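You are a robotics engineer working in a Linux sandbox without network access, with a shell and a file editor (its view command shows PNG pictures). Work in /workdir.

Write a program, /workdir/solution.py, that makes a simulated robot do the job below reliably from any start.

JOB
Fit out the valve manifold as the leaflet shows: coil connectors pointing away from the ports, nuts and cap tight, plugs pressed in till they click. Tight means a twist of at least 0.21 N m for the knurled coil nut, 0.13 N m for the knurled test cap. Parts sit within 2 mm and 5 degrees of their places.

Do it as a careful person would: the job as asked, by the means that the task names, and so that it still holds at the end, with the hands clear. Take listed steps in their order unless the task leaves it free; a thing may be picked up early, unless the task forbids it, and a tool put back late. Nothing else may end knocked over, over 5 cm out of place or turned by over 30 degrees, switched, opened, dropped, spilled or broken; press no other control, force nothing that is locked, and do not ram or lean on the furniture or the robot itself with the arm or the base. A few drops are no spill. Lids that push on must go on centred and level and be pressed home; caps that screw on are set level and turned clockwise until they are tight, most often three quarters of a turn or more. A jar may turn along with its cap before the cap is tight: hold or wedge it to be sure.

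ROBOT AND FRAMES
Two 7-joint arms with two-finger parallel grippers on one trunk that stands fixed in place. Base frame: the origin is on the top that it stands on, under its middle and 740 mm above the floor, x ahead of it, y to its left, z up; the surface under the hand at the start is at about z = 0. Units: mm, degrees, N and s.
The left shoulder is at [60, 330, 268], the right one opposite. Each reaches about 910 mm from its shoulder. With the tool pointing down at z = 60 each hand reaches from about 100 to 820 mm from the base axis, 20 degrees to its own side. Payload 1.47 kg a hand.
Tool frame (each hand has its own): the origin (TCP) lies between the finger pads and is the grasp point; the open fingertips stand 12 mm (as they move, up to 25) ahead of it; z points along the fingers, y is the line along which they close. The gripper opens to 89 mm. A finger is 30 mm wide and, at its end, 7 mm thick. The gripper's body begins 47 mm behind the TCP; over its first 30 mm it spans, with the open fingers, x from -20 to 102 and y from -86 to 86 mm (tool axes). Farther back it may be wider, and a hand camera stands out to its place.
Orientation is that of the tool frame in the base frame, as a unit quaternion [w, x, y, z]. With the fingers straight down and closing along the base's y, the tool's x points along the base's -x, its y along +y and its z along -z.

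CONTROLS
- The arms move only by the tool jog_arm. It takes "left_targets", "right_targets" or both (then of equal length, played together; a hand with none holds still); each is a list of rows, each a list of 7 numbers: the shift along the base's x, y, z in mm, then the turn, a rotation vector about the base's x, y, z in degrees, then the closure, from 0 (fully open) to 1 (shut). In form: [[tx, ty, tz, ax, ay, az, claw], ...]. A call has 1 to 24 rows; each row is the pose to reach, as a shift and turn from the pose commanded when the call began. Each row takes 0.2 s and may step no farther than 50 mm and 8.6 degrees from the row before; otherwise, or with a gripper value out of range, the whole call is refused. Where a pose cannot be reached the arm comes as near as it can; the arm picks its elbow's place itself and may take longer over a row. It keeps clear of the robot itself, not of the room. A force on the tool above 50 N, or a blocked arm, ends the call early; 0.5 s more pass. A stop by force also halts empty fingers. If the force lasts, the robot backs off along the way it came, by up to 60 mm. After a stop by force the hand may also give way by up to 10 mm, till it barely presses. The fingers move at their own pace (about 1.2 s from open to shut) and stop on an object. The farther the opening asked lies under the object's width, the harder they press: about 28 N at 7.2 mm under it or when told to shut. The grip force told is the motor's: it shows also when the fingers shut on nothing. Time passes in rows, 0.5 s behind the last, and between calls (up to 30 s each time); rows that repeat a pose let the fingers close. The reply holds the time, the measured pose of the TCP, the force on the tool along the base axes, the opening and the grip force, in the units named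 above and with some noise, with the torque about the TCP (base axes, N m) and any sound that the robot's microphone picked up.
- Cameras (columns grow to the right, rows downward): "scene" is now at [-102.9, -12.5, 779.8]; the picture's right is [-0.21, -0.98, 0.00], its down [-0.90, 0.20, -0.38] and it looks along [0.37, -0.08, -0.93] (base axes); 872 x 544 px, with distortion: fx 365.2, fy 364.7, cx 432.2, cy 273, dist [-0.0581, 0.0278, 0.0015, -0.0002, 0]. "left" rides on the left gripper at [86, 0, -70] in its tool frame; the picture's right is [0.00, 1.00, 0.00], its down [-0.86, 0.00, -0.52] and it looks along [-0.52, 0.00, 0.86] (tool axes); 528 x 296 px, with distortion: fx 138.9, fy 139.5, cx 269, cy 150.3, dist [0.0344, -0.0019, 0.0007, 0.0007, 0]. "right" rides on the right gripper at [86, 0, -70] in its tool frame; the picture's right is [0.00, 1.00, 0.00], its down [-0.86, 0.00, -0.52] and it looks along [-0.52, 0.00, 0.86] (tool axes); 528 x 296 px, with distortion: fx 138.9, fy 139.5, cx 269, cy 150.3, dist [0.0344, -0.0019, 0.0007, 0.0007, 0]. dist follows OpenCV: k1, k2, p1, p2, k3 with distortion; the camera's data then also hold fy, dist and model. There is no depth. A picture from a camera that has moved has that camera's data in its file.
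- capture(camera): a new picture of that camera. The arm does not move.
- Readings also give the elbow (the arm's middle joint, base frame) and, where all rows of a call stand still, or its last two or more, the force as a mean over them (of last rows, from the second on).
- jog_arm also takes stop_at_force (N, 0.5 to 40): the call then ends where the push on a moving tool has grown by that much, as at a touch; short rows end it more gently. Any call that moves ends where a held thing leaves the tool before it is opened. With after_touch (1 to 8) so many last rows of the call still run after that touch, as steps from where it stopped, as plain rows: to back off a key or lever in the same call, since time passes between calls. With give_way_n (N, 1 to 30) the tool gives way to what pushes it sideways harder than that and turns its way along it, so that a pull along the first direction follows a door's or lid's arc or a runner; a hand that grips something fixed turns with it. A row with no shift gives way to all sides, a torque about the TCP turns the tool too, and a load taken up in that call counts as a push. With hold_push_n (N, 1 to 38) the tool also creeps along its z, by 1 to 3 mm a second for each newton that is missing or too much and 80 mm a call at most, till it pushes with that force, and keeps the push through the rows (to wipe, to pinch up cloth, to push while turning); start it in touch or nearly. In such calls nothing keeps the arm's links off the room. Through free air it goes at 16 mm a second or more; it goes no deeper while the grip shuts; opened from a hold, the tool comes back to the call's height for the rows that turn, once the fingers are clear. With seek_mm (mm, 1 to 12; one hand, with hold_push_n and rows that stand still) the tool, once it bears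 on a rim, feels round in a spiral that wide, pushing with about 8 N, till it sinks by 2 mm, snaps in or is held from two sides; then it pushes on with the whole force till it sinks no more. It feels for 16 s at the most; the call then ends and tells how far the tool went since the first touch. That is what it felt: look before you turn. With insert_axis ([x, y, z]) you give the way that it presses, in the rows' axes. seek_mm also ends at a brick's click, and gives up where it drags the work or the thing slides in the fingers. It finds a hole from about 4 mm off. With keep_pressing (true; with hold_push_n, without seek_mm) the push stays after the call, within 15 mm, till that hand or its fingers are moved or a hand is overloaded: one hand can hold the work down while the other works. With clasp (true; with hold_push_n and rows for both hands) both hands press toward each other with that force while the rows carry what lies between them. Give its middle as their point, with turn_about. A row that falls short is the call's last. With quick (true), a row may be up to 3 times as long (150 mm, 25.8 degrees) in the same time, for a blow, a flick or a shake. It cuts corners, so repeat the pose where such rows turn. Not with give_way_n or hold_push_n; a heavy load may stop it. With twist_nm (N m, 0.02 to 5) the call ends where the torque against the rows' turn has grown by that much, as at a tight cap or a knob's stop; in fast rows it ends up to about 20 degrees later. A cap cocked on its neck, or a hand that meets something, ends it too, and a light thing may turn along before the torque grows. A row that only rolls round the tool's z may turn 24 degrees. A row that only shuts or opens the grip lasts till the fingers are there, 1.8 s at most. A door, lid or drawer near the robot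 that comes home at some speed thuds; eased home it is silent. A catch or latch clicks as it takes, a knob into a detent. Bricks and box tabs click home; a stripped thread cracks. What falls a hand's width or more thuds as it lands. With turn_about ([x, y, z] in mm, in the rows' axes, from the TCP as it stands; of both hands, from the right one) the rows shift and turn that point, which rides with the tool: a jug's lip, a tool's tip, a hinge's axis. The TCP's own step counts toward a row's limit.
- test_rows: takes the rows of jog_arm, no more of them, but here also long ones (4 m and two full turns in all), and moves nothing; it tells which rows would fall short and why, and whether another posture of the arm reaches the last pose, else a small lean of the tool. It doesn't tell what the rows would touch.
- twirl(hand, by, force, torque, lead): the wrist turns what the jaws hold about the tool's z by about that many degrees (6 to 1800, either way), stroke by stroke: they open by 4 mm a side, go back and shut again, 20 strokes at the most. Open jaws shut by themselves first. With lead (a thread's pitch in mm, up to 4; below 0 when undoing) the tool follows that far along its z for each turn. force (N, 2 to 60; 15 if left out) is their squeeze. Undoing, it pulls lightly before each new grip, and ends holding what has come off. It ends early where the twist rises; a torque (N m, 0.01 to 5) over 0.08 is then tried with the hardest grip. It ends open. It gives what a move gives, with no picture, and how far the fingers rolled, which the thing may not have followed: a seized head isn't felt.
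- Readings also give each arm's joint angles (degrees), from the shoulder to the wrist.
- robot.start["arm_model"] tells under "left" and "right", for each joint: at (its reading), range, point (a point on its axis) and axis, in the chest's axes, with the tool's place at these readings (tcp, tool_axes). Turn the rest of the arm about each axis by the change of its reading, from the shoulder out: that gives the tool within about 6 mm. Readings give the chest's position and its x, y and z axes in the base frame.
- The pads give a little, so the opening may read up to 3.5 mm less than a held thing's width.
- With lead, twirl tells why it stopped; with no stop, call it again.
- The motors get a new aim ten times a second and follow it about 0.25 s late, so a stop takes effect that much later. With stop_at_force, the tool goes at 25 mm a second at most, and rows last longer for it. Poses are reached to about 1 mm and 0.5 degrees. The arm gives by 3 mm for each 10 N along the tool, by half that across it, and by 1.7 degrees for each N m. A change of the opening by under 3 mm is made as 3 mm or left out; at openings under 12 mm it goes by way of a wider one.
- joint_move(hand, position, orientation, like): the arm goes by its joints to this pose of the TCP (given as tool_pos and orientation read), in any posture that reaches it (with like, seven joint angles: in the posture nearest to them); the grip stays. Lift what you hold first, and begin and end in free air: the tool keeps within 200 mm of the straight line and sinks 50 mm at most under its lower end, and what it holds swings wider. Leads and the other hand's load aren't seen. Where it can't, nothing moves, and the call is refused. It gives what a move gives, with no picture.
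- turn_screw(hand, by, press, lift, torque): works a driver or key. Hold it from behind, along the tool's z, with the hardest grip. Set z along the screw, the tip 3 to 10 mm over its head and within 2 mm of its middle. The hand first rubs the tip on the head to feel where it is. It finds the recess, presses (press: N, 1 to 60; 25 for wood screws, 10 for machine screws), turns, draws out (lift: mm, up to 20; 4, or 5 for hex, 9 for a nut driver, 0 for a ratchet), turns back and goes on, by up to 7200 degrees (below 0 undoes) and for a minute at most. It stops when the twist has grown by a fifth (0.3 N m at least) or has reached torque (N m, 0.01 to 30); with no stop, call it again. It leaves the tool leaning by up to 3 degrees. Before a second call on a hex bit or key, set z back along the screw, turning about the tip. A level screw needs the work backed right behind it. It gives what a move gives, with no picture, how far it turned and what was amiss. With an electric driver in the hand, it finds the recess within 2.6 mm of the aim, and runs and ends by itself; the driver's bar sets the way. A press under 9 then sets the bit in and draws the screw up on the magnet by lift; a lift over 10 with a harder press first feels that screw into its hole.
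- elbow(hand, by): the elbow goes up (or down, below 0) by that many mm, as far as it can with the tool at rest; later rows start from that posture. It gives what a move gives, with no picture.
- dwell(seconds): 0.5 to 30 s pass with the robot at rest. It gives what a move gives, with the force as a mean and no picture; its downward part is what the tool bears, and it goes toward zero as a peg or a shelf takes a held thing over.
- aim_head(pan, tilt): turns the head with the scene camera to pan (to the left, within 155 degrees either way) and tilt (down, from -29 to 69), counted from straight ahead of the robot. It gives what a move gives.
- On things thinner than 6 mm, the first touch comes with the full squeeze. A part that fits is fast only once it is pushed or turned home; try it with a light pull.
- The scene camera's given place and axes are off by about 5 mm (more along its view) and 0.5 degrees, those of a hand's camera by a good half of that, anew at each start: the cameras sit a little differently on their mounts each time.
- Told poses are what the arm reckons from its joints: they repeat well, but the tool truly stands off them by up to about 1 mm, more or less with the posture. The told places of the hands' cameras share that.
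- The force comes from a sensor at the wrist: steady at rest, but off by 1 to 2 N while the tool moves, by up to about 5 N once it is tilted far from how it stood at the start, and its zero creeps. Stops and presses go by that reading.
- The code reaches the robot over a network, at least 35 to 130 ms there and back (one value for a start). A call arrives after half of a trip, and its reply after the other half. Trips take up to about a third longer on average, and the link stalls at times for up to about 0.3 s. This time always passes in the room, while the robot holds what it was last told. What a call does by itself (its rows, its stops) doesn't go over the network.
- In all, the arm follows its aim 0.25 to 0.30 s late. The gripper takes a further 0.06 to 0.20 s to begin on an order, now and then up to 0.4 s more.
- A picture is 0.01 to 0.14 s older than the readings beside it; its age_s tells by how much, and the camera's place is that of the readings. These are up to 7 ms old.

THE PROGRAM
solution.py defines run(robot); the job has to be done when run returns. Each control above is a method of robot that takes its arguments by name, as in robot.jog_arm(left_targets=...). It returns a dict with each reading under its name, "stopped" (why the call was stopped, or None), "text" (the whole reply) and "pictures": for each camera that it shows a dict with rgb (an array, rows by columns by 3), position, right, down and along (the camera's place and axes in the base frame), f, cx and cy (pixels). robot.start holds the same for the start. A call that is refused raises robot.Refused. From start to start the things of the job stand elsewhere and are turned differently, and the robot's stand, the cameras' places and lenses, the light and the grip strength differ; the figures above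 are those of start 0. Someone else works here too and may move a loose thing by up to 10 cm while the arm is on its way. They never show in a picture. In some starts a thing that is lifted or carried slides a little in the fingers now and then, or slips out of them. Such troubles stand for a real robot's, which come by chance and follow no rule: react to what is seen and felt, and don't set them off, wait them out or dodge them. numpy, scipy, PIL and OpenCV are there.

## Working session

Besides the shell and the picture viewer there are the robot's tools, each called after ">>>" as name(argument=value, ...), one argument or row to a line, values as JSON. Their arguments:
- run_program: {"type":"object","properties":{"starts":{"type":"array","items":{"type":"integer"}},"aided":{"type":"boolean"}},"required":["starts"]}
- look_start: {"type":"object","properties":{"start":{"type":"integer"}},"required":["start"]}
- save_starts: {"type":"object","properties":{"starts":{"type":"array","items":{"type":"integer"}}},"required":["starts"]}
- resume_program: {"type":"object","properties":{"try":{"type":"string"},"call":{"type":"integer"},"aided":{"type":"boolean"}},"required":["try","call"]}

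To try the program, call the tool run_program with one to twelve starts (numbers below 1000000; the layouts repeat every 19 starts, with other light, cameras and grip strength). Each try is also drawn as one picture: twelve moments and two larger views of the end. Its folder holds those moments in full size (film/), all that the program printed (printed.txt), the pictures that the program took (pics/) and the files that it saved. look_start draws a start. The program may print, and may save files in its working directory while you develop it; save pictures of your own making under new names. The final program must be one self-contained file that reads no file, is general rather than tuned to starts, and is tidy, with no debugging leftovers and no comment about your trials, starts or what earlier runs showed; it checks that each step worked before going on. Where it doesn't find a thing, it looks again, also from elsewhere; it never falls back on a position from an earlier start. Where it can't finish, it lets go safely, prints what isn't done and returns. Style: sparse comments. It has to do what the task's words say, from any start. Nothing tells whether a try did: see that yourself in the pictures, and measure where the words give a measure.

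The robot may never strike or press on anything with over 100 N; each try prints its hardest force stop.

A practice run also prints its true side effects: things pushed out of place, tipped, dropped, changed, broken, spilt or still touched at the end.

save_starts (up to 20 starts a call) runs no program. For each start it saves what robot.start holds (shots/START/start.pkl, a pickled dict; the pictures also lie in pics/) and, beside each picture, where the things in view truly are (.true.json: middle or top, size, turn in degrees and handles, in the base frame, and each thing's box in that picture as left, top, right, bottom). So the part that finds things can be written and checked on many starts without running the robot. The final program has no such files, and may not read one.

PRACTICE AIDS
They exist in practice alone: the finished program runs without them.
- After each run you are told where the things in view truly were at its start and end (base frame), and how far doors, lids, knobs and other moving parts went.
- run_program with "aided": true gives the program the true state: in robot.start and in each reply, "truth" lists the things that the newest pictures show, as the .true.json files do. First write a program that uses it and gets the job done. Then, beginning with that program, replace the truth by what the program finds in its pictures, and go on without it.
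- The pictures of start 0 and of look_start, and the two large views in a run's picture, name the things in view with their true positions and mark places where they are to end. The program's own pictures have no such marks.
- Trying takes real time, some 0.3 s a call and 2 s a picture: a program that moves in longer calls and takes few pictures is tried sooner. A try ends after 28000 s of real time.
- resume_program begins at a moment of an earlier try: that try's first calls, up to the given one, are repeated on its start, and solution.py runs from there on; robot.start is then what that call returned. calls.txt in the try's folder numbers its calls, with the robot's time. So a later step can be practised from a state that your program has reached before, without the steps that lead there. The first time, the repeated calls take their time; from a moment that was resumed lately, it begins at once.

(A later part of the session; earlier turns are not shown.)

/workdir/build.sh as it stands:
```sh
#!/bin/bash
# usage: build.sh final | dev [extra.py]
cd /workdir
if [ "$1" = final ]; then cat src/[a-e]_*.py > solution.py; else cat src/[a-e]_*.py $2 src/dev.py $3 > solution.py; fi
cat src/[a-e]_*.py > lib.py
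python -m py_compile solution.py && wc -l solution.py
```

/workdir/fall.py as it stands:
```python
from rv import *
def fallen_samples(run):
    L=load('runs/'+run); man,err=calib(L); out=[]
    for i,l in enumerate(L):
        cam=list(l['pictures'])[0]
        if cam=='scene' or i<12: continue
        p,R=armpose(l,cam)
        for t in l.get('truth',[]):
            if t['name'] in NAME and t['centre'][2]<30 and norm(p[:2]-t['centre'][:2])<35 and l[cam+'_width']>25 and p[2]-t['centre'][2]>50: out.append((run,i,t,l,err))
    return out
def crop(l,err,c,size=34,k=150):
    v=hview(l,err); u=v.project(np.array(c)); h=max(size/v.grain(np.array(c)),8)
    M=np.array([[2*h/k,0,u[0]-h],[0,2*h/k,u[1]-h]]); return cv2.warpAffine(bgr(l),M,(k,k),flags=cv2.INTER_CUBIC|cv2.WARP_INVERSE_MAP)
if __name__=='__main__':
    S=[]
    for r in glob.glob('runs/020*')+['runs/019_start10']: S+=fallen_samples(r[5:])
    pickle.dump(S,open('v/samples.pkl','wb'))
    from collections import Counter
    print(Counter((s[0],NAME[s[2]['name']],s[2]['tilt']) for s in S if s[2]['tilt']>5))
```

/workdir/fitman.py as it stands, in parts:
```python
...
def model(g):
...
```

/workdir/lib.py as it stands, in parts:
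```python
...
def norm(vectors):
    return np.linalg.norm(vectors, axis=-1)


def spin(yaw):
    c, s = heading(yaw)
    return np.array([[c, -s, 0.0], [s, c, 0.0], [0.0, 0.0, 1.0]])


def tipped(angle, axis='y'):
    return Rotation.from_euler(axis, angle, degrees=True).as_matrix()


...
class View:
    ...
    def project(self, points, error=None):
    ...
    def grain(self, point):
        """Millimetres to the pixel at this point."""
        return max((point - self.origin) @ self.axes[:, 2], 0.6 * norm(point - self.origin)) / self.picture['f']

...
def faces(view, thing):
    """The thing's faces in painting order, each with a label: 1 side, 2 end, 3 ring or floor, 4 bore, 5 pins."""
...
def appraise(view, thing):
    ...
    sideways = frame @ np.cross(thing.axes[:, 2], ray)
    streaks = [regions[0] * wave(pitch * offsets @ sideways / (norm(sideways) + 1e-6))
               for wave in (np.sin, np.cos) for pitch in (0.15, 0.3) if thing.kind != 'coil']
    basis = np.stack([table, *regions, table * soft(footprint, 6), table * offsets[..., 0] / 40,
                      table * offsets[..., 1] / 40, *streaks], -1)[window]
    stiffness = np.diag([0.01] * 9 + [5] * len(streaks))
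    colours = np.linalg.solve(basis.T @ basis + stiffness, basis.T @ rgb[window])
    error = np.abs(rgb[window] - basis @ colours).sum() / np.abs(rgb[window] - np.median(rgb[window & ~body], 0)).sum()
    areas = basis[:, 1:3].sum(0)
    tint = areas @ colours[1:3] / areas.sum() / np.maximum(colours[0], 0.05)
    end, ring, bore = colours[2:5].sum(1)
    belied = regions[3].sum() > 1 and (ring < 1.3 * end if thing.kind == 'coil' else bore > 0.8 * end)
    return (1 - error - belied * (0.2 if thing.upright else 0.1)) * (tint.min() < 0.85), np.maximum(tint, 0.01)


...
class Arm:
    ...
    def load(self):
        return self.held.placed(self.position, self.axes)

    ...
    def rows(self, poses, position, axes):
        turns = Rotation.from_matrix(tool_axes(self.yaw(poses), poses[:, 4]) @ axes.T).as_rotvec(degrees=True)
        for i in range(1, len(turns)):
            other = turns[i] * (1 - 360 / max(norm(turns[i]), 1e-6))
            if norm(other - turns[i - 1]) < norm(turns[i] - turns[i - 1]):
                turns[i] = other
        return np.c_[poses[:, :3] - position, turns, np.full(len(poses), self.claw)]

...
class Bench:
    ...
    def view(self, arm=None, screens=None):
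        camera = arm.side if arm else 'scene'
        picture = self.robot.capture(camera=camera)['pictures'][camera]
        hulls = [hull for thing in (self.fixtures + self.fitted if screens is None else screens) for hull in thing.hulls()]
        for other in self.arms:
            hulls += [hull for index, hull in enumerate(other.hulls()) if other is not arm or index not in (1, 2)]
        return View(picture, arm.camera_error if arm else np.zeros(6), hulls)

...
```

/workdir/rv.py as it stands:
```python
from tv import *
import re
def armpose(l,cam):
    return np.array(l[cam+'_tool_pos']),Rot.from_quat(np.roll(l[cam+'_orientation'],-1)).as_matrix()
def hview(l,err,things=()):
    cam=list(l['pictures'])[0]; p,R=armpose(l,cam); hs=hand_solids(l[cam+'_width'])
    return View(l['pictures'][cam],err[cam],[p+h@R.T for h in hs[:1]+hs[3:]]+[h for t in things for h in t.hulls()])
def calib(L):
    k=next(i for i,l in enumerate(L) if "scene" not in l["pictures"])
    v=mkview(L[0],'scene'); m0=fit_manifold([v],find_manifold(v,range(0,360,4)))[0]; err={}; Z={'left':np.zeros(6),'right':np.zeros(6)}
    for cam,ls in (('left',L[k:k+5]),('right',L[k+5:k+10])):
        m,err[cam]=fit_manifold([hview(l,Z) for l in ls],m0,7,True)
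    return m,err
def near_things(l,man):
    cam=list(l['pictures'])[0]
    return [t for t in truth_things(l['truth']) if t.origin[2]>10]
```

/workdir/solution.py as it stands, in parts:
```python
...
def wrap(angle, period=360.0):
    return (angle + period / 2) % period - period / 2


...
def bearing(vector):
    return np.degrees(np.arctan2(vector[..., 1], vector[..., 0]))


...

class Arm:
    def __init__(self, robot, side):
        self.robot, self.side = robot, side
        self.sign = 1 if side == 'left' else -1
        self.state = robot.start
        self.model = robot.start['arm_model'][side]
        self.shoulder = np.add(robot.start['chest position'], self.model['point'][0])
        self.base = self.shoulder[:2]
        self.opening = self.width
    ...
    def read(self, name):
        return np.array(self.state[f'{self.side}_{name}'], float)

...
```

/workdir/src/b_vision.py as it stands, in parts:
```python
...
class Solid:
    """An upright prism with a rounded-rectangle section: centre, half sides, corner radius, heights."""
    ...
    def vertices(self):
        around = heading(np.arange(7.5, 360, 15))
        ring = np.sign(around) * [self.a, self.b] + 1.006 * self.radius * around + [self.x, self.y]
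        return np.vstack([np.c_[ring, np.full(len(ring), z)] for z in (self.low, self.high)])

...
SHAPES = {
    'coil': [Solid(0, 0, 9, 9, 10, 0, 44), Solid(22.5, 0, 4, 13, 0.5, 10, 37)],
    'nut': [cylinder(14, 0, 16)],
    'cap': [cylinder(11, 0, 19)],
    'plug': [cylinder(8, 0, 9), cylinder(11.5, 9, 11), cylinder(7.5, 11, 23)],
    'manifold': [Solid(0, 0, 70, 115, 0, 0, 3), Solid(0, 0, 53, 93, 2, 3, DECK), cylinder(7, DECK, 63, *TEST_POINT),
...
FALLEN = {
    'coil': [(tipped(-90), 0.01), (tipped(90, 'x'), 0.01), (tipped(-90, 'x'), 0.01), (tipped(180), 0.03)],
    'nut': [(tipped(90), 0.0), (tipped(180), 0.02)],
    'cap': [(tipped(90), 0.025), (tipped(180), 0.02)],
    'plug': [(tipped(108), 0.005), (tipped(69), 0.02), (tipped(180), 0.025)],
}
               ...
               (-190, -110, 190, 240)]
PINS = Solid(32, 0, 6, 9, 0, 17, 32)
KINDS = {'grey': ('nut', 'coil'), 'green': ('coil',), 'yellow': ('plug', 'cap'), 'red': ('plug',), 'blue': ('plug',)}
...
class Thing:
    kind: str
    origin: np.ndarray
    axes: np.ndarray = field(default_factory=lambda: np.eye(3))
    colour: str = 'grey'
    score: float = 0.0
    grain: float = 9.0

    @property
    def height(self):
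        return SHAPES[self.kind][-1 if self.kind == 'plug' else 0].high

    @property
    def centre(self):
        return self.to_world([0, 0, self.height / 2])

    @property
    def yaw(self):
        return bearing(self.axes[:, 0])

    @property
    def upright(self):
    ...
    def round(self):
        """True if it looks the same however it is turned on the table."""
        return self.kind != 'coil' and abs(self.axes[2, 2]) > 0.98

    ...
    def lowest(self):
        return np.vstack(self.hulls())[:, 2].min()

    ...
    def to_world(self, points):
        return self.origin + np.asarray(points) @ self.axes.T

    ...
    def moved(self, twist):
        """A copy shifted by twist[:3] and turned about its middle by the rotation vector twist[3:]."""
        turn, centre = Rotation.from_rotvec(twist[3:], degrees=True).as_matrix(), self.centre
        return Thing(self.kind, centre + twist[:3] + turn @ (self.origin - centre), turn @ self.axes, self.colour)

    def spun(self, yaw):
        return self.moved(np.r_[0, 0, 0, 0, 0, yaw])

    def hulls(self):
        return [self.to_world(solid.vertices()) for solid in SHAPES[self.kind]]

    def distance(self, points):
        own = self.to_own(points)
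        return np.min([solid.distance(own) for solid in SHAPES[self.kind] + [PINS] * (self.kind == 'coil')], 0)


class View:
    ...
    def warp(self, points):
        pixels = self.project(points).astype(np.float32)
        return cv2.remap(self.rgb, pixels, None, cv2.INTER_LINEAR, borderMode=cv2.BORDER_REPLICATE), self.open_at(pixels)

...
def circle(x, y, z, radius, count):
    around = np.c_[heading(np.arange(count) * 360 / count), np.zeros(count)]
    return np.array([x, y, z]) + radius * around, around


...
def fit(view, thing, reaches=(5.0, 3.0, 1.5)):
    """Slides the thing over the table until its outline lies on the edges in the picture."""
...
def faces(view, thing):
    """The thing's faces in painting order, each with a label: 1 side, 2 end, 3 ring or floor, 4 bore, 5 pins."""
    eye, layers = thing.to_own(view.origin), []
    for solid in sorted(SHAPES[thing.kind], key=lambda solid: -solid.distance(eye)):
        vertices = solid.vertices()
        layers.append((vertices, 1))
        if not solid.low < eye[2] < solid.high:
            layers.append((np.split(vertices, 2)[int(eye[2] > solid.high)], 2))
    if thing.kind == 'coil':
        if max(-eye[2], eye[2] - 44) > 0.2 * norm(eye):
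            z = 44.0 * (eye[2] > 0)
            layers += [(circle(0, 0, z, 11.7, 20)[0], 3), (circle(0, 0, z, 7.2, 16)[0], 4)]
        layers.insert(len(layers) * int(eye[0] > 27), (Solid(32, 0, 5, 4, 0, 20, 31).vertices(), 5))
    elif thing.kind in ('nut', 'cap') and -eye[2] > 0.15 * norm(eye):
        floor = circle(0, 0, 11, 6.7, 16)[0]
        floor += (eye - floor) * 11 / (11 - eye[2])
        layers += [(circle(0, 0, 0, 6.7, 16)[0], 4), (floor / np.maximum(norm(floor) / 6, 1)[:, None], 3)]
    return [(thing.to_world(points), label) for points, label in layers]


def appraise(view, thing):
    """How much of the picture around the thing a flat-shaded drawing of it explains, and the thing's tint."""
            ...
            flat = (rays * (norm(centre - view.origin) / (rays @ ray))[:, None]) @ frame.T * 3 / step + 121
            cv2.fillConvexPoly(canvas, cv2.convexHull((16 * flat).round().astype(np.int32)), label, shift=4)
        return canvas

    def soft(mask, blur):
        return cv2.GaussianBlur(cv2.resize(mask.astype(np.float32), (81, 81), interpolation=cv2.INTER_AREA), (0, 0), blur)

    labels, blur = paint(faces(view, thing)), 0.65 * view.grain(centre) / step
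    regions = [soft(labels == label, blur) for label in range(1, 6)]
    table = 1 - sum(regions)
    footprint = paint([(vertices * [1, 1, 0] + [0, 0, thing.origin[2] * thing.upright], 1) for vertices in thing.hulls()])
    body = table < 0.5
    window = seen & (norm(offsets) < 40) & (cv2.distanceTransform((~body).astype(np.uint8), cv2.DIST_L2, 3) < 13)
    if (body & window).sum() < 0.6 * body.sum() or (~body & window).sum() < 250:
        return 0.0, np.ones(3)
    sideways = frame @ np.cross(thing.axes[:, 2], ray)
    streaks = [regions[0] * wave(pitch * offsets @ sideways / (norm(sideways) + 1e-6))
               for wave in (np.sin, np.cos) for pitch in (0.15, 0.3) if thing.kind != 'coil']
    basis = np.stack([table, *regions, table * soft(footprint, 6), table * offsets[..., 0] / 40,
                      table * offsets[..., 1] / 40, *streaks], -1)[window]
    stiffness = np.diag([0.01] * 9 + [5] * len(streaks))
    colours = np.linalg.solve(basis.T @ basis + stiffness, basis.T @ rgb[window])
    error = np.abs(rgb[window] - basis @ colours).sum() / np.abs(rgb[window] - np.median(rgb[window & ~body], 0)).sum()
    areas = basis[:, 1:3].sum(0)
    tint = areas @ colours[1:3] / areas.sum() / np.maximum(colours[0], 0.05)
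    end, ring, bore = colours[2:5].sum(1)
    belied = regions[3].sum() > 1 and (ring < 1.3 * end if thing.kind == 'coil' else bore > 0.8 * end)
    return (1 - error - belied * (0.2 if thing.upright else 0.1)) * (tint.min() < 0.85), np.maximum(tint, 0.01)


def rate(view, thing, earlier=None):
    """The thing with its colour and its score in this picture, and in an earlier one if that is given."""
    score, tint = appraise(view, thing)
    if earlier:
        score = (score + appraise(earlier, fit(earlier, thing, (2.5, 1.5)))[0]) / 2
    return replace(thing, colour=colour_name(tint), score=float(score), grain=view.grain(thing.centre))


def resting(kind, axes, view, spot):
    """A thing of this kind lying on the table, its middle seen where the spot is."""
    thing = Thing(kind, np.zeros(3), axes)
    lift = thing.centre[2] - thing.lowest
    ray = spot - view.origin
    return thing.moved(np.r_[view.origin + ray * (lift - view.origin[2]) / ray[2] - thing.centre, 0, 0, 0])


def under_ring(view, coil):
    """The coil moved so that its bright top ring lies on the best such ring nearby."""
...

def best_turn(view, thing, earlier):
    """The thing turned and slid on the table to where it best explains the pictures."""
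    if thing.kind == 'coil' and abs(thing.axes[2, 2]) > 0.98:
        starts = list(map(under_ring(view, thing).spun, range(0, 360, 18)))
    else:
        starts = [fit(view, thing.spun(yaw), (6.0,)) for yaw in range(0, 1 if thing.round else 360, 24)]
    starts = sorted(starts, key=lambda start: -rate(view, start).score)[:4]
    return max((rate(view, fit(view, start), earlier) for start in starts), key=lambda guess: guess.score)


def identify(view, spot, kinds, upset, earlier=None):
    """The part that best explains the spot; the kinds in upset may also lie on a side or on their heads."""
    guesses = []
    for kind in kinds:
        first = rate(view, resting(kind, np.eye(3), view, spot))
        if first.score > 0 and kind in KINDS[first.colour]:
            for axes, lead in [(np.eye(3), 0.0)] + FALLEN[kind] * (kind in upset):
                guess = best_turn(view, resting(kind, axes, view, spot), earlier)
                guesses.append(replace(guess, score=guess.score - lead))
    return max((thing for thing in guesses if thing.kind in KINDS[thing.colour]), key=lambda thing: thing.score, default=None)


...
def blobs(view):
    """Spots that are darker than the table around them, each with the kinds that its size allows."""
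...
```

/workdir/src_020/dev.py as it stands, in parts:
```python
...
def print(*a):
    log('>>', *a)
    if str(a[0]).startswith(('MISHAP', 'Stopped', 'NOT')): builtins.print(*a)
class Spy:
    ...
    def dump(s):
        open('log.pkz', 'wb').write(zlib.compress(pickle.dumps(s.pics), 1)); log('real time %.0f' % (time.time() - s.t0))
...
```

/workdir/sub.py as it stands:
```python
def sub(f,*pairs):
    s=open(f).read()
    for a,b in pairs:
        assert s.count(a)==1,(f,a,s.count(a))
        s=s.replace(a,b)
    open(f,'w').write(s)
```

```bash
cd /workdir && python - <<'E'
from sub import sub
sub('src/b_vision.py',
("    'coil': [(tipped(-90), 0.01), (tipped(90, 'x'), 0.01), (tipped(-90, 'x'), 0.01), (tipped(180), 0.03)],",
 "    'coil': [(tipped(angle, axis), 0.01) for axis in 'yx' for angle in (-90, 90)] + [(tipped(180), 0.01)],"),
("        return np.vstack(self.hulls())[:, 2].min()",
 "        return min(self.to_world(solid.vertices())[:, 2].min() for solid in self.solids)"),
("""    @property
    def lowest(self):""","""    @property
    def solids(self):
        return SHAPES[self.kind] + PINS * (self.kind == 'coil')

    @property
    def lowest(self):"""),
("for solid in SHAPES[self.kind] + [PINS] * (self.kind == 'coil')], 0)","for solid in self.solids], 0)"),
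("PINS = Solid(32, 0, 6, 9, 0, 17, 32)","PINS = [Solid(32.5, 0, 5.5, 3.2, 0, 31, 32.4), *(Solid(32.5, y, 5.5, 0.7, 0, 20, 26.3) for y in (-9, 9))]"),
("""        if max(-eye[2], eye[2] - 44) > 0.2 * norm(eye):
            z = 44.0 * (eye[2] > 0)
            layers += [(circle(0, 0, z, 11.7, 20)[0], 3), (circle(0, 0, z, 7.2, 16)[0], 4)]
        layers.insert(len(layers) * int(eye[0] > 27), (Solid(32, 0, 5, 4, 0, 20, 31).vertices(), 5))
""","""        pins = [(pin.vertices(), 5) for pin in PINS]
        layers = layers + [(Solid(27, 0, 0, 13, 0, 10, 37).vertices(), 6), *pins] if eye[0] > 27 else pins + layers
        if max(-eye[2], eye[2] - 44) > 0.2 * norm(eye):
            layers += [(circle(0, 0, 44, 11.7, 20)[0], 3)] * int(eye[2] > 0) + [(circle(0, 0, 44 * (eye[2] > 0), 7.2, 16)[0], 4)]
"""),
("3 ring or floor, 4 bore, 5 pins.","3 ring or floor, 4 bore, 5 pins, 6 socket."),
("for label in range(1, 6)]","for label in range(1, 7)]"),
("[0.01] * 9 +","[0.01] * 10 +"),
("    belied = regions[3].sum() > 1 and (ring < 1.3 * end if thing.kind == 'coil' else bore > 0.8 * end)",
 "    belied = regions[3].sum() > 1 and (ring < 1.3 * end if thing.kind == 'coil' and regions[2].any() else bore > 0.8 * end)"),
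("""def rate(view, thing, earlier=None):
    \"\"\"The thing with its colour and its score in this picture, and in an earlier one if that is given.\"\"\"
    score, tint = appraise(view, thing)
    if earlier:
        score = (score + appraise(earlier, fit(earlier, thing, (2.5, 1.5)))[0]) / 2
""","""def rate(view, thing, earlier=()):
    \"\"\"The thing with its colour and its mean score in this picture and the earlier ones.\"\"\"
    score, tint = appraise(view, thing)
    score = np.mean([score, *(appraise(other, fit(other, thing, (2.5, 1.5)))[0] for other in earlier)])
"""),
("def identify(view, spot, kinds, upset, earlier=None):","def identify(view, spot, kinds, upset, earlier=()):"),
("    grain: float = 9.0\n","    grain: float = 9.0\n    views: tuple = ()\n"),
)
E
./build.sh final
cat > t29.py <<'E'
from fall import *
import multiprocessing as mp
def mk(r): return fallen_samples(r[5:])
if __name__=='__main__':
    S=sum(mp.Pool(2).map(mk,glob.glob('runs/020*')+glob.glob('runs/022*')+['runs/019_start10']),[])
    seen={}; out=[]
    for s in S:
        key=(s[0],tuple(s[2]['centre'])); seen[key]=seen.get(key,0)+1
        if seen[key]<=12: out.append(s)
    pickle.dump(out,open('v/samples.pkl','wb'))
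    from collections import Counter
    print(len(out),Counter((NAME[s[2]['name']],round(s[2]['tilt'],-1),round(s[2]['centre'][2])) for s in out))
E
time python t29.py
cat > t22.py <<'E'
from fall import *
import multiprocessing as mp
S=pickle.load(open('v/samples.pkl','rb'))
def z(s): return armpose(s[3],list(s[3]['pictures'])[0])[0][2]
def one(i):
    run,k,t,l,err=S[i]; v=hview(l,err); kind=NAME[t['name']]; spot=np.array(t['centre'],float)+[1,-1,0]
    e=(); r=spot-v.origin; g=v.origin+r*(10-v.origin[2])/r[2]
    B=[b for b,ks in blobs(v) if kind in ks and norm(b-g)<25]
    if not B: print('no blob',run,k,kind,t['tilt'],z(S[i])); return None
    spot=min(B,key=lambda b:norm(b-g))
    if z(S[i])<130:
        p=[s for s in S if s[0]==run and s[1]==k-1 and s[2]['centre']==t['centre'] and z(s)>130]
        if not p: return None
        e=(hview(p[0][3],p[0][4]),)
    G=[best_turn(v,resting(kind,axes,v,spot),e) for axes,lead in [(np.eye(3),0)]+FALLEN[kind]]
    res=[g.score-lead for g,(axes,lead) in zip(G,[(0,0)]+FALLEN[kind])]
    tilt=int(round(t['tilt']/10)*10); n=len(res)
    true=[0] if tilt==0 else [n-1] if tilt==180 else [2] if (kind,tilt)==('plug',70) else [1]
    if kind=='coil' and tilt==90: true=[3,4] if t['centre'][2]<24 else [2] if run=='022_start6' else [1]
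    b=G[max(true,key=lambda j:res[j])]; off=norm((b.to_world([9.5,0,22]) if kind=='coil' else b.centre)[:2]-t['centre'][:2])
    return kind,tuple(true),'near' if e else 'far',res,off,run[4:]+':%d'%k
if __name__=='__main__':
    idx=[i for i,s in enumerate(S) if NAME[s[2]['name']] in sys.argv[1:] and (s[2]['tilt']>10 or s[2]['name'][-3:]=='cap' or i%3==0)]
    R=[r for r in mp.Pool(2).map(one,idx) if r]
    for key in sorted({r[:3] for r in R}):
        Q=[r for r in R if r[:3]==key]; A=np.array([r[3] for r in Q]); n=A.shape[1]; true=list(key[1])
        T=A[:,true].max(1); O=np.delete(A,true,1).max(1)
        print(*key,len(A),'best %.2f..%.2f'%(T.min(),T.max()),'wins',np.bincount(A.argmax(1),minlength=n),'margins',*np.sort(np.round(100*(T-O)).astype(int))[:9],'| off',*['%s=%d'%(r[5],r[4]) for r in Q if r[4]>4][:6])
E
time python t22.py coil
```

```text
1391 solution.py
833 Counter({('coil', 0, 22): 221, ('plug', 0, 12): 172, ('nut', 0, 8): 137, ('plug', 110, 11): 53, ('cap', 0, 10): 52, ('cap', 90, 11): 33, ('plug', 180, 12): 33, ('coil', 90, 19): 31, ('nut', 90, 14): 28, ('nut', 180, 8): 20, ('cap', 180, 10): 18, ('coil', 90, 29): 18, ('coil', 180, 22): 12, ('plug', 180, 15): 3, ('coil', 90, 18): 2})
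no blob 022_start18 70 coil 90 75.8
no blob 022_start6 167 coil 90 75.6
no blob 022_start6 30 coil 180 81.4
coil (0,) far 50 best 0.62..0.81 wins [50  0  0  0  0  0] margins 14 16 17 18 18 18 19 19 19 | off start17:20=20 start10:15=17 start14:23=13 start14:26=13 start14:38=12 start10:15=17
coil (0,) near 23 best 0.59..0.83 wins [23  0  0  0  0  0] margins 9 11 11 12 13 13 13 14 14 | off
coil (1,) far 5 best 0.58..0.74 wins [0 5 0 0 0 0] margins 2 2 5 6 13 | off
coil (1,) near 1 best 0.73..0.73 wins [0 1 0 0 0 0] margins 13 | off
coil (2,) far 12 best 0.75..0.79 wins [ 0  2 10  0  0  0] margins -1 0 0 4 4 4 5 6 12 | off
coil (3, 4) far 24 best 0.40..0.84 wins [0 3 2 8 9 2] margins -23 -17 -9 -8 -2 0 0 2 3 | off start18:18=4 start18:19=4 start18:30=5 start18:32=11 start6:166=8 start6:168=7
coil (3, 4) near 7 best 0.56..0.83 wins [0 0 0 1 6 0] margins 0 2 9 10 15 17 20 | off start18:31=10
coil (5,) far 7 best 0.74..0.84 wins [0 0 0 0 0 7] margins 6 10 10 10 11 12 12 | off start18:60=14 start18:62=14
coil (5,) near 4 best 0.71..0.82 wins [0 0 0 0 0 4] margins 8 11 13 16 | off start18:61=4 start6:28=17
real	0m56.563s
user	1m46.912s
sys	0m3.975s

real	1m35.176s
user	3m6.718s
sys	0m1.158s
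```

```bash
cd /workdir && cat > t25.py <<'E'
from fall import *
S=pickle.load(open('v/samples.pkl','rb')); rows=[]
for a in sys.argv[1:]:
    r,k=a.split(':')
    for run,i,t,l,err in [s for s in S if s[0].endswith('start'+r) and s[1]==int(k)][:1]:
        v=hview(l,err); kind=NAME[t['name']]; spot=np.array(t['centre'],float); rr=spot-v.origin; g=v.origin+rr*(10-v.origin[2])/rr[2]
        B=[b for b,ks in blobs(v) if kind in ks and norm(b-g)<25]; sp=min(B,key=lambda b:norm(b-g)) if B else g
        size=44 if kind=='coil' else 24; K=150; base=crop(l,err,spot,size,K); u=v.project(spot); h=max(size/v.grain(spot),8); ims=[base.copy()]
        cv2.putText(ims[0],'%s z%d t%d'%(a,armpose(l,list(l['pictures'])[0])[0][2],t['tilt']),(2,12),0,.4,(0,0,255),1)
        for axes,lead in [(np.eye(3),0)]+FALLEN[kind]:
            b=best_turn(v,resting(kind,axes,v,sp),()); im=base.copy()
            for pts,lab in faces(v,b):
                q=((v.project(pts)-u+h)*K/(2*h)).round().astype(np.int32); cv2.polylines(im,[cv2.convexHull(q)],True,[(0,0,255),(0,160,255),(0,255,255),(255,0,0),(255,0,255),(0,255,0)][lab-1],1)
            cv2.putText(im,'%.2f'%b.score,(2,12),0,.45,(0,0,255),1); ims.append(im)
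        rows.append(np.hstack(ims+[0*base]*(7-len(ims))))
cv2.imwrite('v/a.png',np.vstack(rows))
E
python t25.py 17:20 10:15 14:23 14:38 18:32 6:166 18:60 6:28
```

```text
(no output)
```

View /workdir/v/a.png

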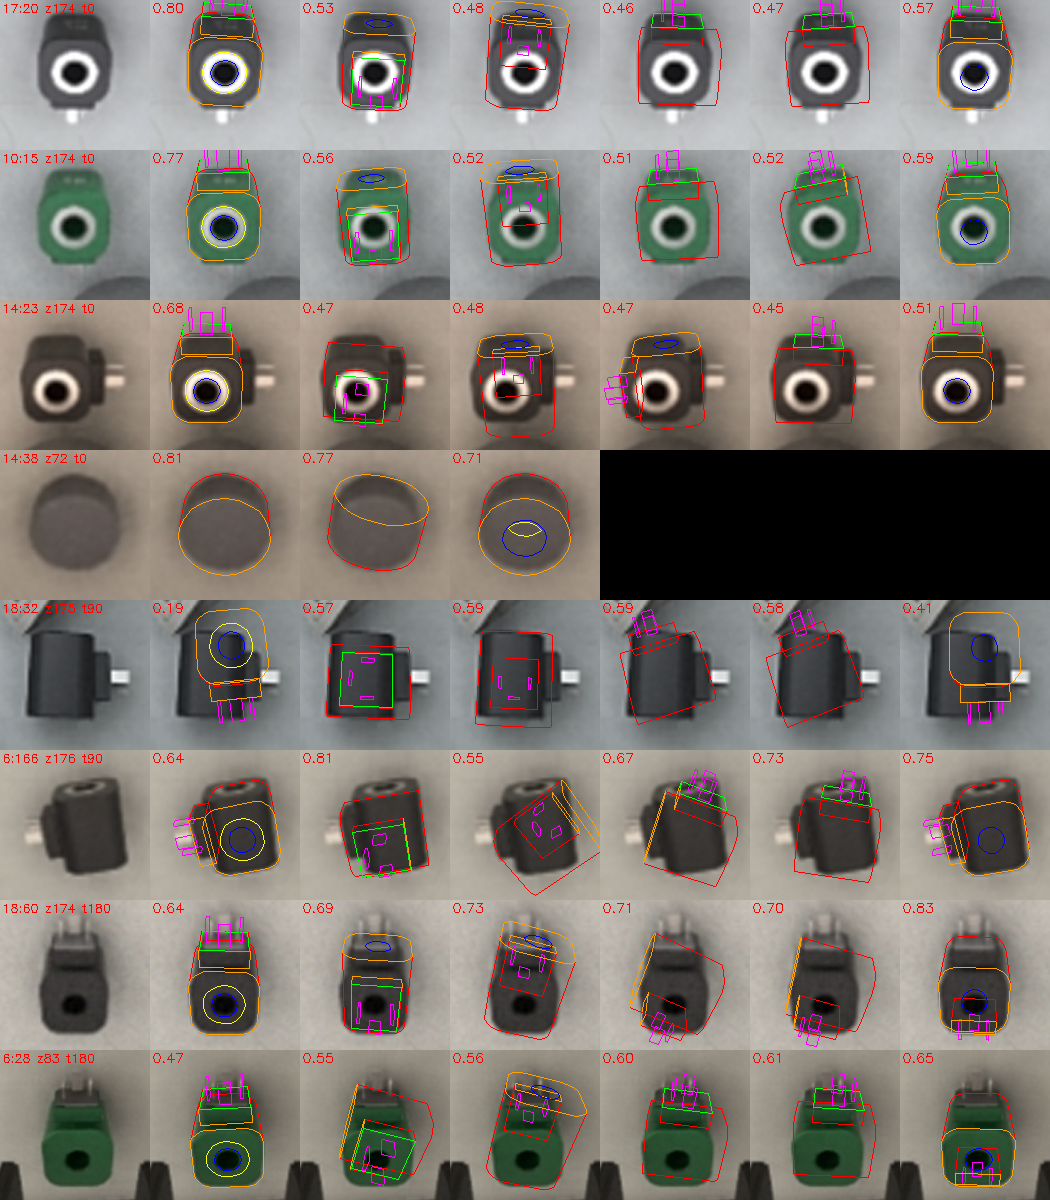

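```bash
cd /workdir && python - <<'E'
from sub import sub
sub('src/b_vision.py',
("    error = np.abs(rgb[window] - basis","    colours[6] = np.clip(colours[6], 0.15 * colours[0], 0.55 * colours[0])\n    error = np.abs(rgb[window] - basis"),
("""def best_turn(view, thing, earlier):
    \"\"\"The thing turned and slid on the table to where it best explains the pictures.\"\"\"
    if thing.kind == 'coil' and abs(thing.axes[2, 2]) > 0.98:
        starts = list(map(under_ring(view, thing).spun, range(0, 360, 18)))
    else:
""","""def over_shade(view, coil):
    \"\"\"The coil moved so that its outline takes in the darkest patch nearby.\"\"\"
    centre, offsets = coil.centre, np.stack(np.meshgrid(*[np.arange(-80.0, 81, 2)] * 2), -1)
    rgb, seen = view.warp(centre + offsets @ np.eye(2, 3))
    mask = np.zeros((61, 61), np.uint8)
    for vertices in coil.hulls():
        rays = vertices - view.origin
        flat = (view.origin + rays * (centre[2] - view.origin[2]) / rays[:, 2:] - centre)[:, :2] / 2 + 30
        cv2.fillConvexPoly(mask, cv2.convexHull(flat.clip(-99, 160).round().astype(np.int32)), 1)
    match = cv2.filter2D(np.clip(0.5 - rgb.min(2), -0.1, 0.1) * seen, -1, mask.astype(np.float32))
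    return coil.moved(np.r_[offsets.reshape(-1, 2)[np.where(norm(offsets) < 26, match, -np.inf).argmax()], 0, 0, 0, 0])


def best_turn(view, thing, earlier):
    \"\"\"The thing turned and slid on the table to where it best explains the pictures.\"\"\"
    if thing.kind == 'coil' and thing.upright:
        starts = list(map(under_ring(view, thing).spun, range(0, 360, 18)))
    elif thing.kind == 'coil':
        starts = [over_shade(view, thing.spun(yaw)) for yaw in range(0, 360, 15)]
    else:
"""),
)
E
./build.sh final; time python t22.py coil
```

```text
1407 solution.py
no blob 022_start18 70 coil 90 75.8
no blob 022_start6 167 coil 90 75.6
coil (0,) far 50 best 0.62..0.81 wins [50  0  0  0  0  0] margins 14 16 18 18 18 19 19 20 20 | off start17:20=20 start10:15=17 start14:23=13 start14:26=13 start14:38=12 start10:15=17
coil (0,) near 23 best 0.59..0.83 wins [23  0  0  0  0  0] margins 9 11 12 12 13 13 13 14 14 | off
coil (1,) far 5 best 0.58..0.73 wins [0 5 0 0 0 0] margins 1 1 5 5 12 | off
coil (1,) near 1 best 0.73..0.73 wins [0 1 0 0 0 0] margins 12 | off
coil (2,) far 12 best 0.75..0.79 wins [ 0  0 12  0  0  0] margins 2 2 2 7 7 8 8 8 13 | off
coil (3, 4) far 24 best 0.60..0.84 wins [ 0  3  0 12  9  0] margins -1 -1 0 0 0 2 3 3 3 | off start10:22=15 start10:25=12
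coil (3, 4) near 7 best 0.60..0.83 wins [0 0 0 2 5 0] margins 1 6 11 12 14 15 18 | off
coil (5,) far 7 best 0.74..0.84 wins [0 0 0 0 0 7] margins 8 9 9 9 11 13 13 | off start18:60=14 start18:62=14 start18:65=13
coil (5,) near 4 best 0.71..0.81 wins [0 0 0 0 0 4] margins 10 12 15 15 | off start18:61=4 start6:28=17
real	1m20.598s
user	2m36.674s
sys	0m1.067s
```

```bash
cd /workdir && cat > t30.py <<'E'
from fall import *
S=pickle.load(open('v/samples.pkl','rb'))
for a in sys.argv[1:]:
    r,k=a.split(':')
    for run,i,t,l,err in [s for s in S if s[0].endswith('start'+r) and s[1]==int(k) and 'sol' in s[2]['name']][:1]:
        v=hview(l,err); spot=np.array(t['centre'],float); inv=t['tilt']>170
        th=Thing('coil',np.zeros(3),spin(t['yaw']+90)@(tipped(180,'x') if inv else np.eye(3))); th.origin=spot-th.to_world([9.5,0,22])
        print(a,t['yaw'],[round(rate(v,fit(v,th.spun(y))).score,2) for y in (0,90,180,270)],[round(rate(v,th.spun(y)).score,2) for y in (0,90,180,270)])
E
python t30.py 17:20 10:15 14:23 14:38 18:60 6:28; sed -n '/^def appraise/,/^def rate/p' src/b_vision.py | grep -n window
```

```text
17:20 -10.0 [0.8, 0.68, 0.8, 0.64] [0.65, 0.56, 0.69, 0.56]
10:15 142.0 [0.75, 0.65, 0.75, 0.67] [0.68, 0.56, 0.66, 0.6]
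14:23 175.0 [0.65, 0.67, 0.57, 0.66] [0.61, 0.63, 0.54, 0.62]
14:38 175.0 [0.65, 0.67, 0.57, 0.66] [0.61, 0.63, 0.53, 0.63]
18:60 119.0 [0.58, 0.5, 0.45, 0.46] [0.56, 0.46, 0.51, 0.46]
6:28 84.0 [0.48, 0.47, 0.46, 0.4] [0.55, 0.5, 0.51, 0.48]
27:    window = seen & (norm(offsets) < 40) & (cv2.distanceTransform((~body).astype(np.uint8), cv2.DIST_L2, 3) < 13)
28:    if (body & window).sum() < 0.6 * body.sum() or (~body & window).sum() < 250:
34:                      table * offsets[..., 1] / 40, *streaks], -1)[window]
36:    colours = np.linalg.solve(basis.T @ basis + stiffness, basis.T @ rgb[window])
38:    error = np.abs(rgb[window] - basis @ colours).sum() / np.abs(rgb[window] - np.median(rgb[window & ~body], 0)).sum()
```

```bash
cd /workdir && cat > t30.py <<'E'
from fall import *
import multiprocessing as mp, importlib.util
if len(sys.argv)>1:
    src=open(sys.argv[1]).read(); src=src[:src.index('class Arm')]; exec(src)
S=[s for s in pickle.load(open('v/samples.pkl','rb')) if 'sol' in s[2]['name'] and s[2]['tilt']<3]
def one(i):
    run,k,t,l,err=S[i]; v=hview(l,err); spot=np.array(t['centre'],float)
    th=Thing('coil',np.zeros(3),spin(t['yaw']+90)); th.origin=spot-th.to_world([9.5,0,22])
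    sc=[rate(v,fit(v,th.spun(y))).score for y in (0,90,180,270)]
    side=abs(wrap(bearing(v.origin[:2]-th.origin[:2])-th.yaw))
    return armpose(l,list(l['pictures'])[0])[0][2]<130,int(round(side/90)*90),sc,run[9:]+':%d'%k
if __name__=='__main__':
    R=mp.Pool(2).map(one,range(len(S)))
    for key in sorted({r[:2] for r in R}):
        Q=sorted([r for r in R if r[:2]==key],key=lambda r:r[2][0]-max(r[2][1:]))
        print('near' if key[0] else 'far ',key[1],len(Q),'median %.0f'%np.median([100*(r[2][0]-max(r[2][1:])) for r in Q]),*['%s=%.0f/%d'%(r[3],100*(r[2][0]-max(r[2][1:])),90+90*np.argmax(r[2][1:])) for r in Q[:7]])
E
python t30.py runs/022_start0/solution.py; python t30.py
```

```text
far  0 119 median 9 17:15=3/180 4:17=4/180 6:134=4/180 6:24=5/180 4:17=5/180 13:39=5/180 13:53=5/180
far  90 10 median -0 14:36=-1/270 14:26=-1/270 14:21=-0/270 14:23=-0/270 14:39=-0/270 14:24=-0/270 14:38=-0/270
far  180 15 median 4 10:15=1/180 10:15=1/180 17:20=2/180 10:21=2/180 8:22=3/180 4:20=3/180 3:15=3/180
near 0 54 median 5 17:16=-1/180 4:16=-0/180 4:16=0/180 6:13=1/180 9:13=1/180 4:18=2/180 6:19=2/180
near 90 7 median -1 14:28=-2/270 14:25=-2/270 14:40=-1/270 14:37=-1/270 14:22=-1/270 0:16=10/90 0:16=10/90
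near 180 16 median 3 0:13=-0/180 17:21=-0/180 0:13=-0/180 10:16=1/180 3:16=2/180 8:23=2/180 10:22=2/180
far  0 119 median 9 17:15=3/180 4:17=4/180 13:38=4/180 4:17=4/180 13:53=5/180 13:39=5/180 13:37=5/180
far  90 10 median -2 14:21=-3/90 14:26=-2/90 14:38=-2/90 14:27=-2/90 14:36=-2/90 14:24=-2/90 14:39=-2/90
far  180 15 median 3 10:15=-0/180 10:15=-0/180 17:20=0/180 10:21=2/180 3:15=2/180 8:22=2/180 4:20=2/180
near 0 54 median 6 17:16=-1/180 4:16=0/180 4:16=0/180 6:13=1/180 4:18=2/180 9:13=2/180 6:19=2/180
near 90 7 median -1 14:28=-2/270 14:25=-2/270 14:40=-2/270 14:37=-1/270 14:22=-1/270 0:16=10/90 0:16=10/90
near 180 16 median 3 0:13=-1/180 17:21=-1/180 0:13=-0/180 10:16=1/180 3:16=1/180 10:22=2/180 8:23=2/180
```

```bash
cd /workdir && cat > t31.py <<'E'
from fall import *
import inspect
src=inspect.getsource(lib.appraise).replace("    areas = basis","    model=np.zeros_like(rgb); model[window]=basis@colours; DBG.append((rgb*window[...,None],model,colours))\n    areas = basis"); lib.DBG=[]; exec(src,lib.__dict__)
S=pickle.load(open('v/samples.pkl','rb')); rows=[]
for a in sys.argv[1:]:
    r,k=a.split(':')
    for run,i,t,l,err in [s for s in S if s[0].endswith('start'+r) and s[1]==int(k) and 'sol' in s[2]['name']][:1]:
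        v=hview(l,err); spot=np.array(t['centre'],float)
        th=Thing('coil',np.zeros(3),spin(t['yaw']+90)); th.origin=spot-th.to_world([9.5,0,22]); ims=[]
        for y in (0,90,180):
            sc=rate(v,fit(v,th.spun(y))).score; p,m,c=lib.DBG[-1]
            for im in (p,m):
                im=cv2.resize(np.clip(170*np.maximum(im,0)**.6,0,255).astype(np.uint8)[...,::-1],(200,200),interpolation=cv2.INTER_CUBIC); ims.append(im)
            cv2.putText(ims[-1],'%s %.2f'%(a,sc),(2,12),0,.45,(0,255,255),1)
        rows.append(np.hstack(ims))
cv2.imwrite('v/a.png',np.vstack(rows))
E
python t31.py 14:23 14:25 17:16 17:20 0:13
```

```text
(no output)
```

View /workdir/v/a.png

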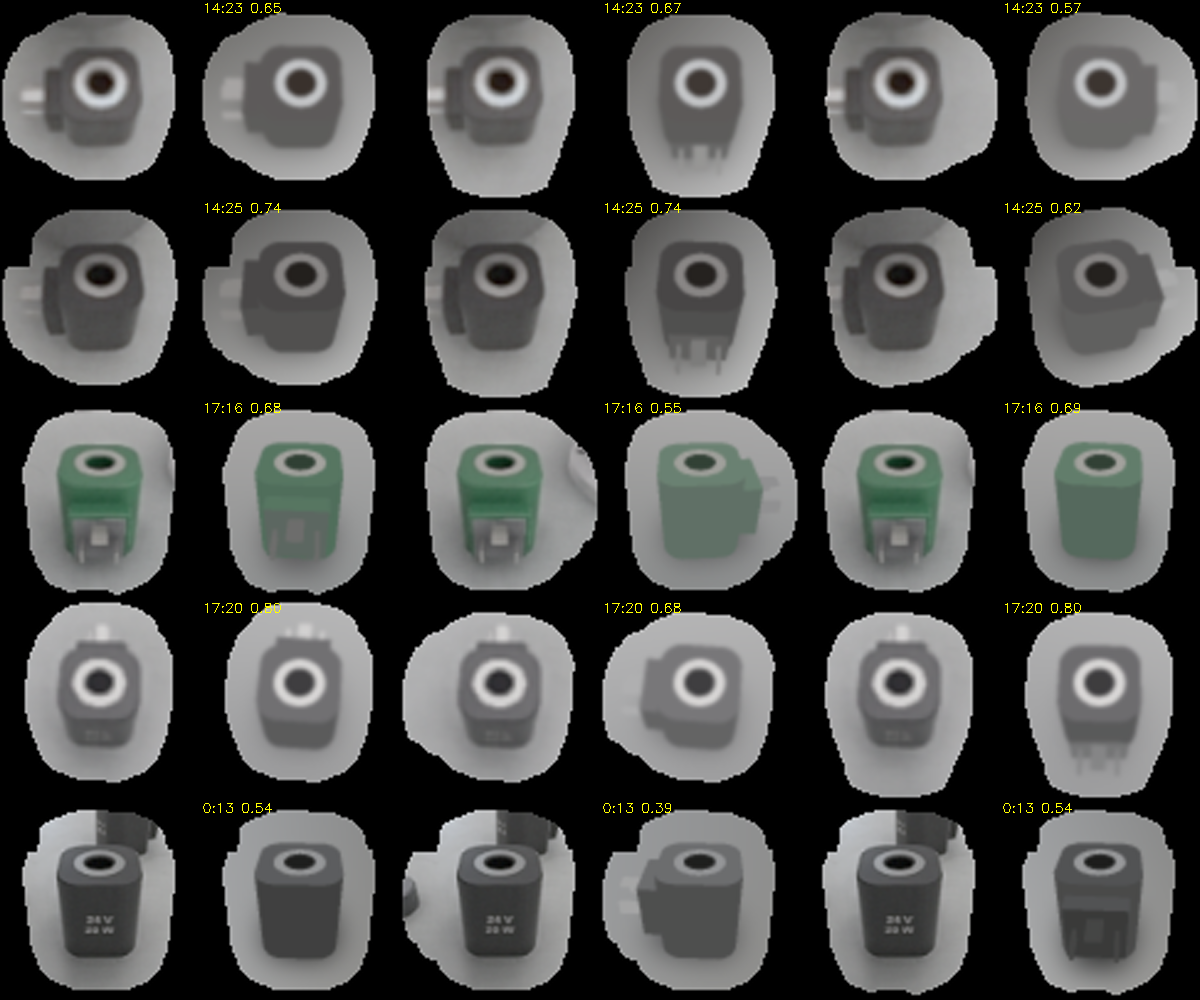

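```bash
cd /workdir && for R in 32 36 40; do python - $R <<'E'
import sys
s=open('lib.py').read()
s=s.replace("cv2.DIST_L2, 3) < 13)\n","cv2.DIST_L2, 3) < 13)\n    if thing.kind == 'coil': window = seen & (norm(offsets) < %s)\n"%sys.argv[1])
open('v/l2.py','w').write(s)
E
echo R $R; python t30.py v/l2.py; done
```

```text
R 32
far  0 119 median 8 13:53=5/270 17:15=5/180 12:34=5/180 12:44=6/180 12:48=6/180 12:160=6/180 12:43=6/180
far  90 10 median 5 14:26=5/270 14:36=5/270 14:24=5/270 14:21=5/270 14:38=5/270 14:39=6/270 14:23=6/270
far  180 15 median 3 17:20=-1/180 8:22=-0/180 0:14=1/180 0:14=2/180 4:20=2/180 14:29=3/180 11:18=3/180
near 0 54 median 6 17:16=-0/180 4:16=0/180 4:16=0/180 6:13=1/180 6:19=2/180 17:18=4/180 4:18=4/180
near 90 7 median 5 14:25=5/270 14:37=5/270 14:40=5/270 14:28=5/270 14:22=6/270 0:16=11/90 0:16=11/90
near 180 16 median 3 17:21=-1/180 0:13=-1/180 0:13=-0/180 8:23=0/180 0:15=2/180 0:15=2/180 11:19=2/180
R 36
far  0 119 median 8 13:53=4/270 17:15=5/180 13:38=5/270 13:40=5/270 6:134=5/180 13:39=5/270 13:37=6/270
far  90 10 median 5 14:21=4/270 14:26=4/270 14:36=4/270 14:24=5/270 14:23=5/270 14:38=5/270 14:39=5/270
far  180 15 median 3 17:20=-1/180 0:14=1/180 8:22=1/180 0:14=1/180 4:20=2/180 3:15=3/180 11:18=3/180
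near 0 54 median 6 17:16=-0/180 4:16=1/180 4:16=1/180 6:13=1/180 6:19=3/180 4:18=3/180 15:61=4/180
near 90 7 median 4 14:28=4/270 14:25=4/270 14:37=4/270 14:40=4/270 14:22=5/270 0:16=10/90 0:16=10/90
near 180 16 median 3 17:21=-2/180 0:13=-1/180 0:13=-1/180 8:23=1/180 0:15=2/180 0:15=2/180 11:19=2/180
R 40
far  0 119 median 7 13:53=2/270 13:38=4/270 15:19=4/180 13:40=4/270 6:134=5/180 13:37=5/270 13:39=5/270
far  90 10 median 4 14:21=4/270 14:26=4/270 14:36=4/270 14:23=4/270 14:24=4/270 14:38=4/270 14:39=4/270
far  180 15 median 3 17:20=-1/180 8:22=-0/90 0:14=0/180 0:14=1/180 3:15=2/180 4:20=2/180 11:18=3/180
near 0 54 median 6 17:16=-0/180 4:16=1/180 4:16=1/180 6:13=2/180 6:19=3/180 15:61=3/180 4:18=3/180
near 90 7 median 4 14:28=4/270 14:37=4/270 14:25=4/270 14:40=4/270 14:22=4/270 0:16=9/90 0:16=9/90
near 180 16 median 2 17:21=-2/180 0:13=-1/180 0:13=-1/180 8:23=1/180 0:15=1/180 0:15=2/180 11:19=2/180
```

```bash
cd /workdir && cat > t32.py <<'E'
from fall import *
import inspect, multiprocessing as mp
src=inspect.getsource(lib.appraise).replace("    colours[6] = np","    DBG.append((colours.copy(),basis.sum(0)))\n    colours[6] = np"); lib.DBG=[]; exec(src,lib.__dict__)
S=[s for s in pickle.load(open('v/samples.pkl','rb')) if 'sol' in s[2]['name'] and s[2]['tilt']<3]
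def one(i):
    run,k,t,l,err=S[i]; v=hview(l,err); spot=np.array(t['centre'],float); out=[]
    th=Thing('coil',np.zeros(3),spin(t['yaw']+90)); th.origin=spot-th.to_world([9.5,0,22])
    for y in (0,90,180,270):
        g=rate(v,fit(v,th.spun(y))); c,a=lib.DBG[-1]
        if a[6]>30: out.append(((y==0,g.colour,armpose(l,list(l['pictures'])[0])[0][2]<130),[c[6,0]/c[1,0],c[6,0]/c[0,0],c[5,0]/c[0,0],c[5,0]/c[6,0],a[6]]))
    return out
if __name__=='__main__':
    R=sum(mp.Pool(2).map(one,range(len(S))),[]); np.set_printoptions(precision=2,suppress=True,linewidth=200)
    for key in sorted({r[0] for r in R}):
        A=np.array([r[1] for r in R if r[0]==key]); print(key,len(A),*[n+str(np.percentile(A[:,i],[0,10,50,90,100])) for i,n in enumerate(('s/side','s/table','pins/table'))])
E
python t32.py
```

```text
(False, 'green', np.False_) 7 s/side[1.18 1.25 1.54 1.64 1.68] s/table[0.51 0.57 0.68 0.8  0.83] pins/table[0.78 0.81 0.88 0.95 0.96]
(False, 'green', np.True_) 6 s/side[1.18 1.19 1.21 1.25 1.26] s/table[0.38 0.43 0.52 0.56 0.56] pins/table[0.48 0.59 0.73 0.81 0.81]
(False, 'grey', np.False_) 18 s/side[1.2  1.41 1.7  1.88 1.89] s/table[0.42 0.53 0.83 0.87 0.87] pins/table[0.64 0.72 0.92 1.04 1.05]
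(False, 'grey', np.True_) 17 s/side[0.67 0.94 1.31 1.44 1.52] s/table[0.2  0.27 0.48 0.56 0.61] pins/table[0.26 0.32 0.71 0.86 0.92]
(True, 'green', np.False_) 42 s/side[0.72 0.77 0.96 1.21 1.54] s/table[0.26 0.27 0.31 0.39 0.53] pins/table[0.82 0.93 1.02 1.17 1.24]
(True, 'green', np.True_) 17 s/side[1.   1.06 1.36 1.55 1.67] s/table[0.28 0.29 0.36 0.47 0.51] pins/table[0.55 0.66 0.73 0.96 1.03]
(True, 'grey', np.False_) 76 s/side[0.73 0.93 1.19 1.43 1.54] s/table[0.22 0.3  0.4  0.47 0.52] pins/table[0.7  0.8  1.06 1.23 1.3 ]
(True, 'grey', np.True_) 35 s/side[1.21 1.28 1.52 1.73 1.83] s/table[0.24 0.29 0.42 0.48 0.54] pins/table[0.57 0.59 0.68 0.82 1.17]
```

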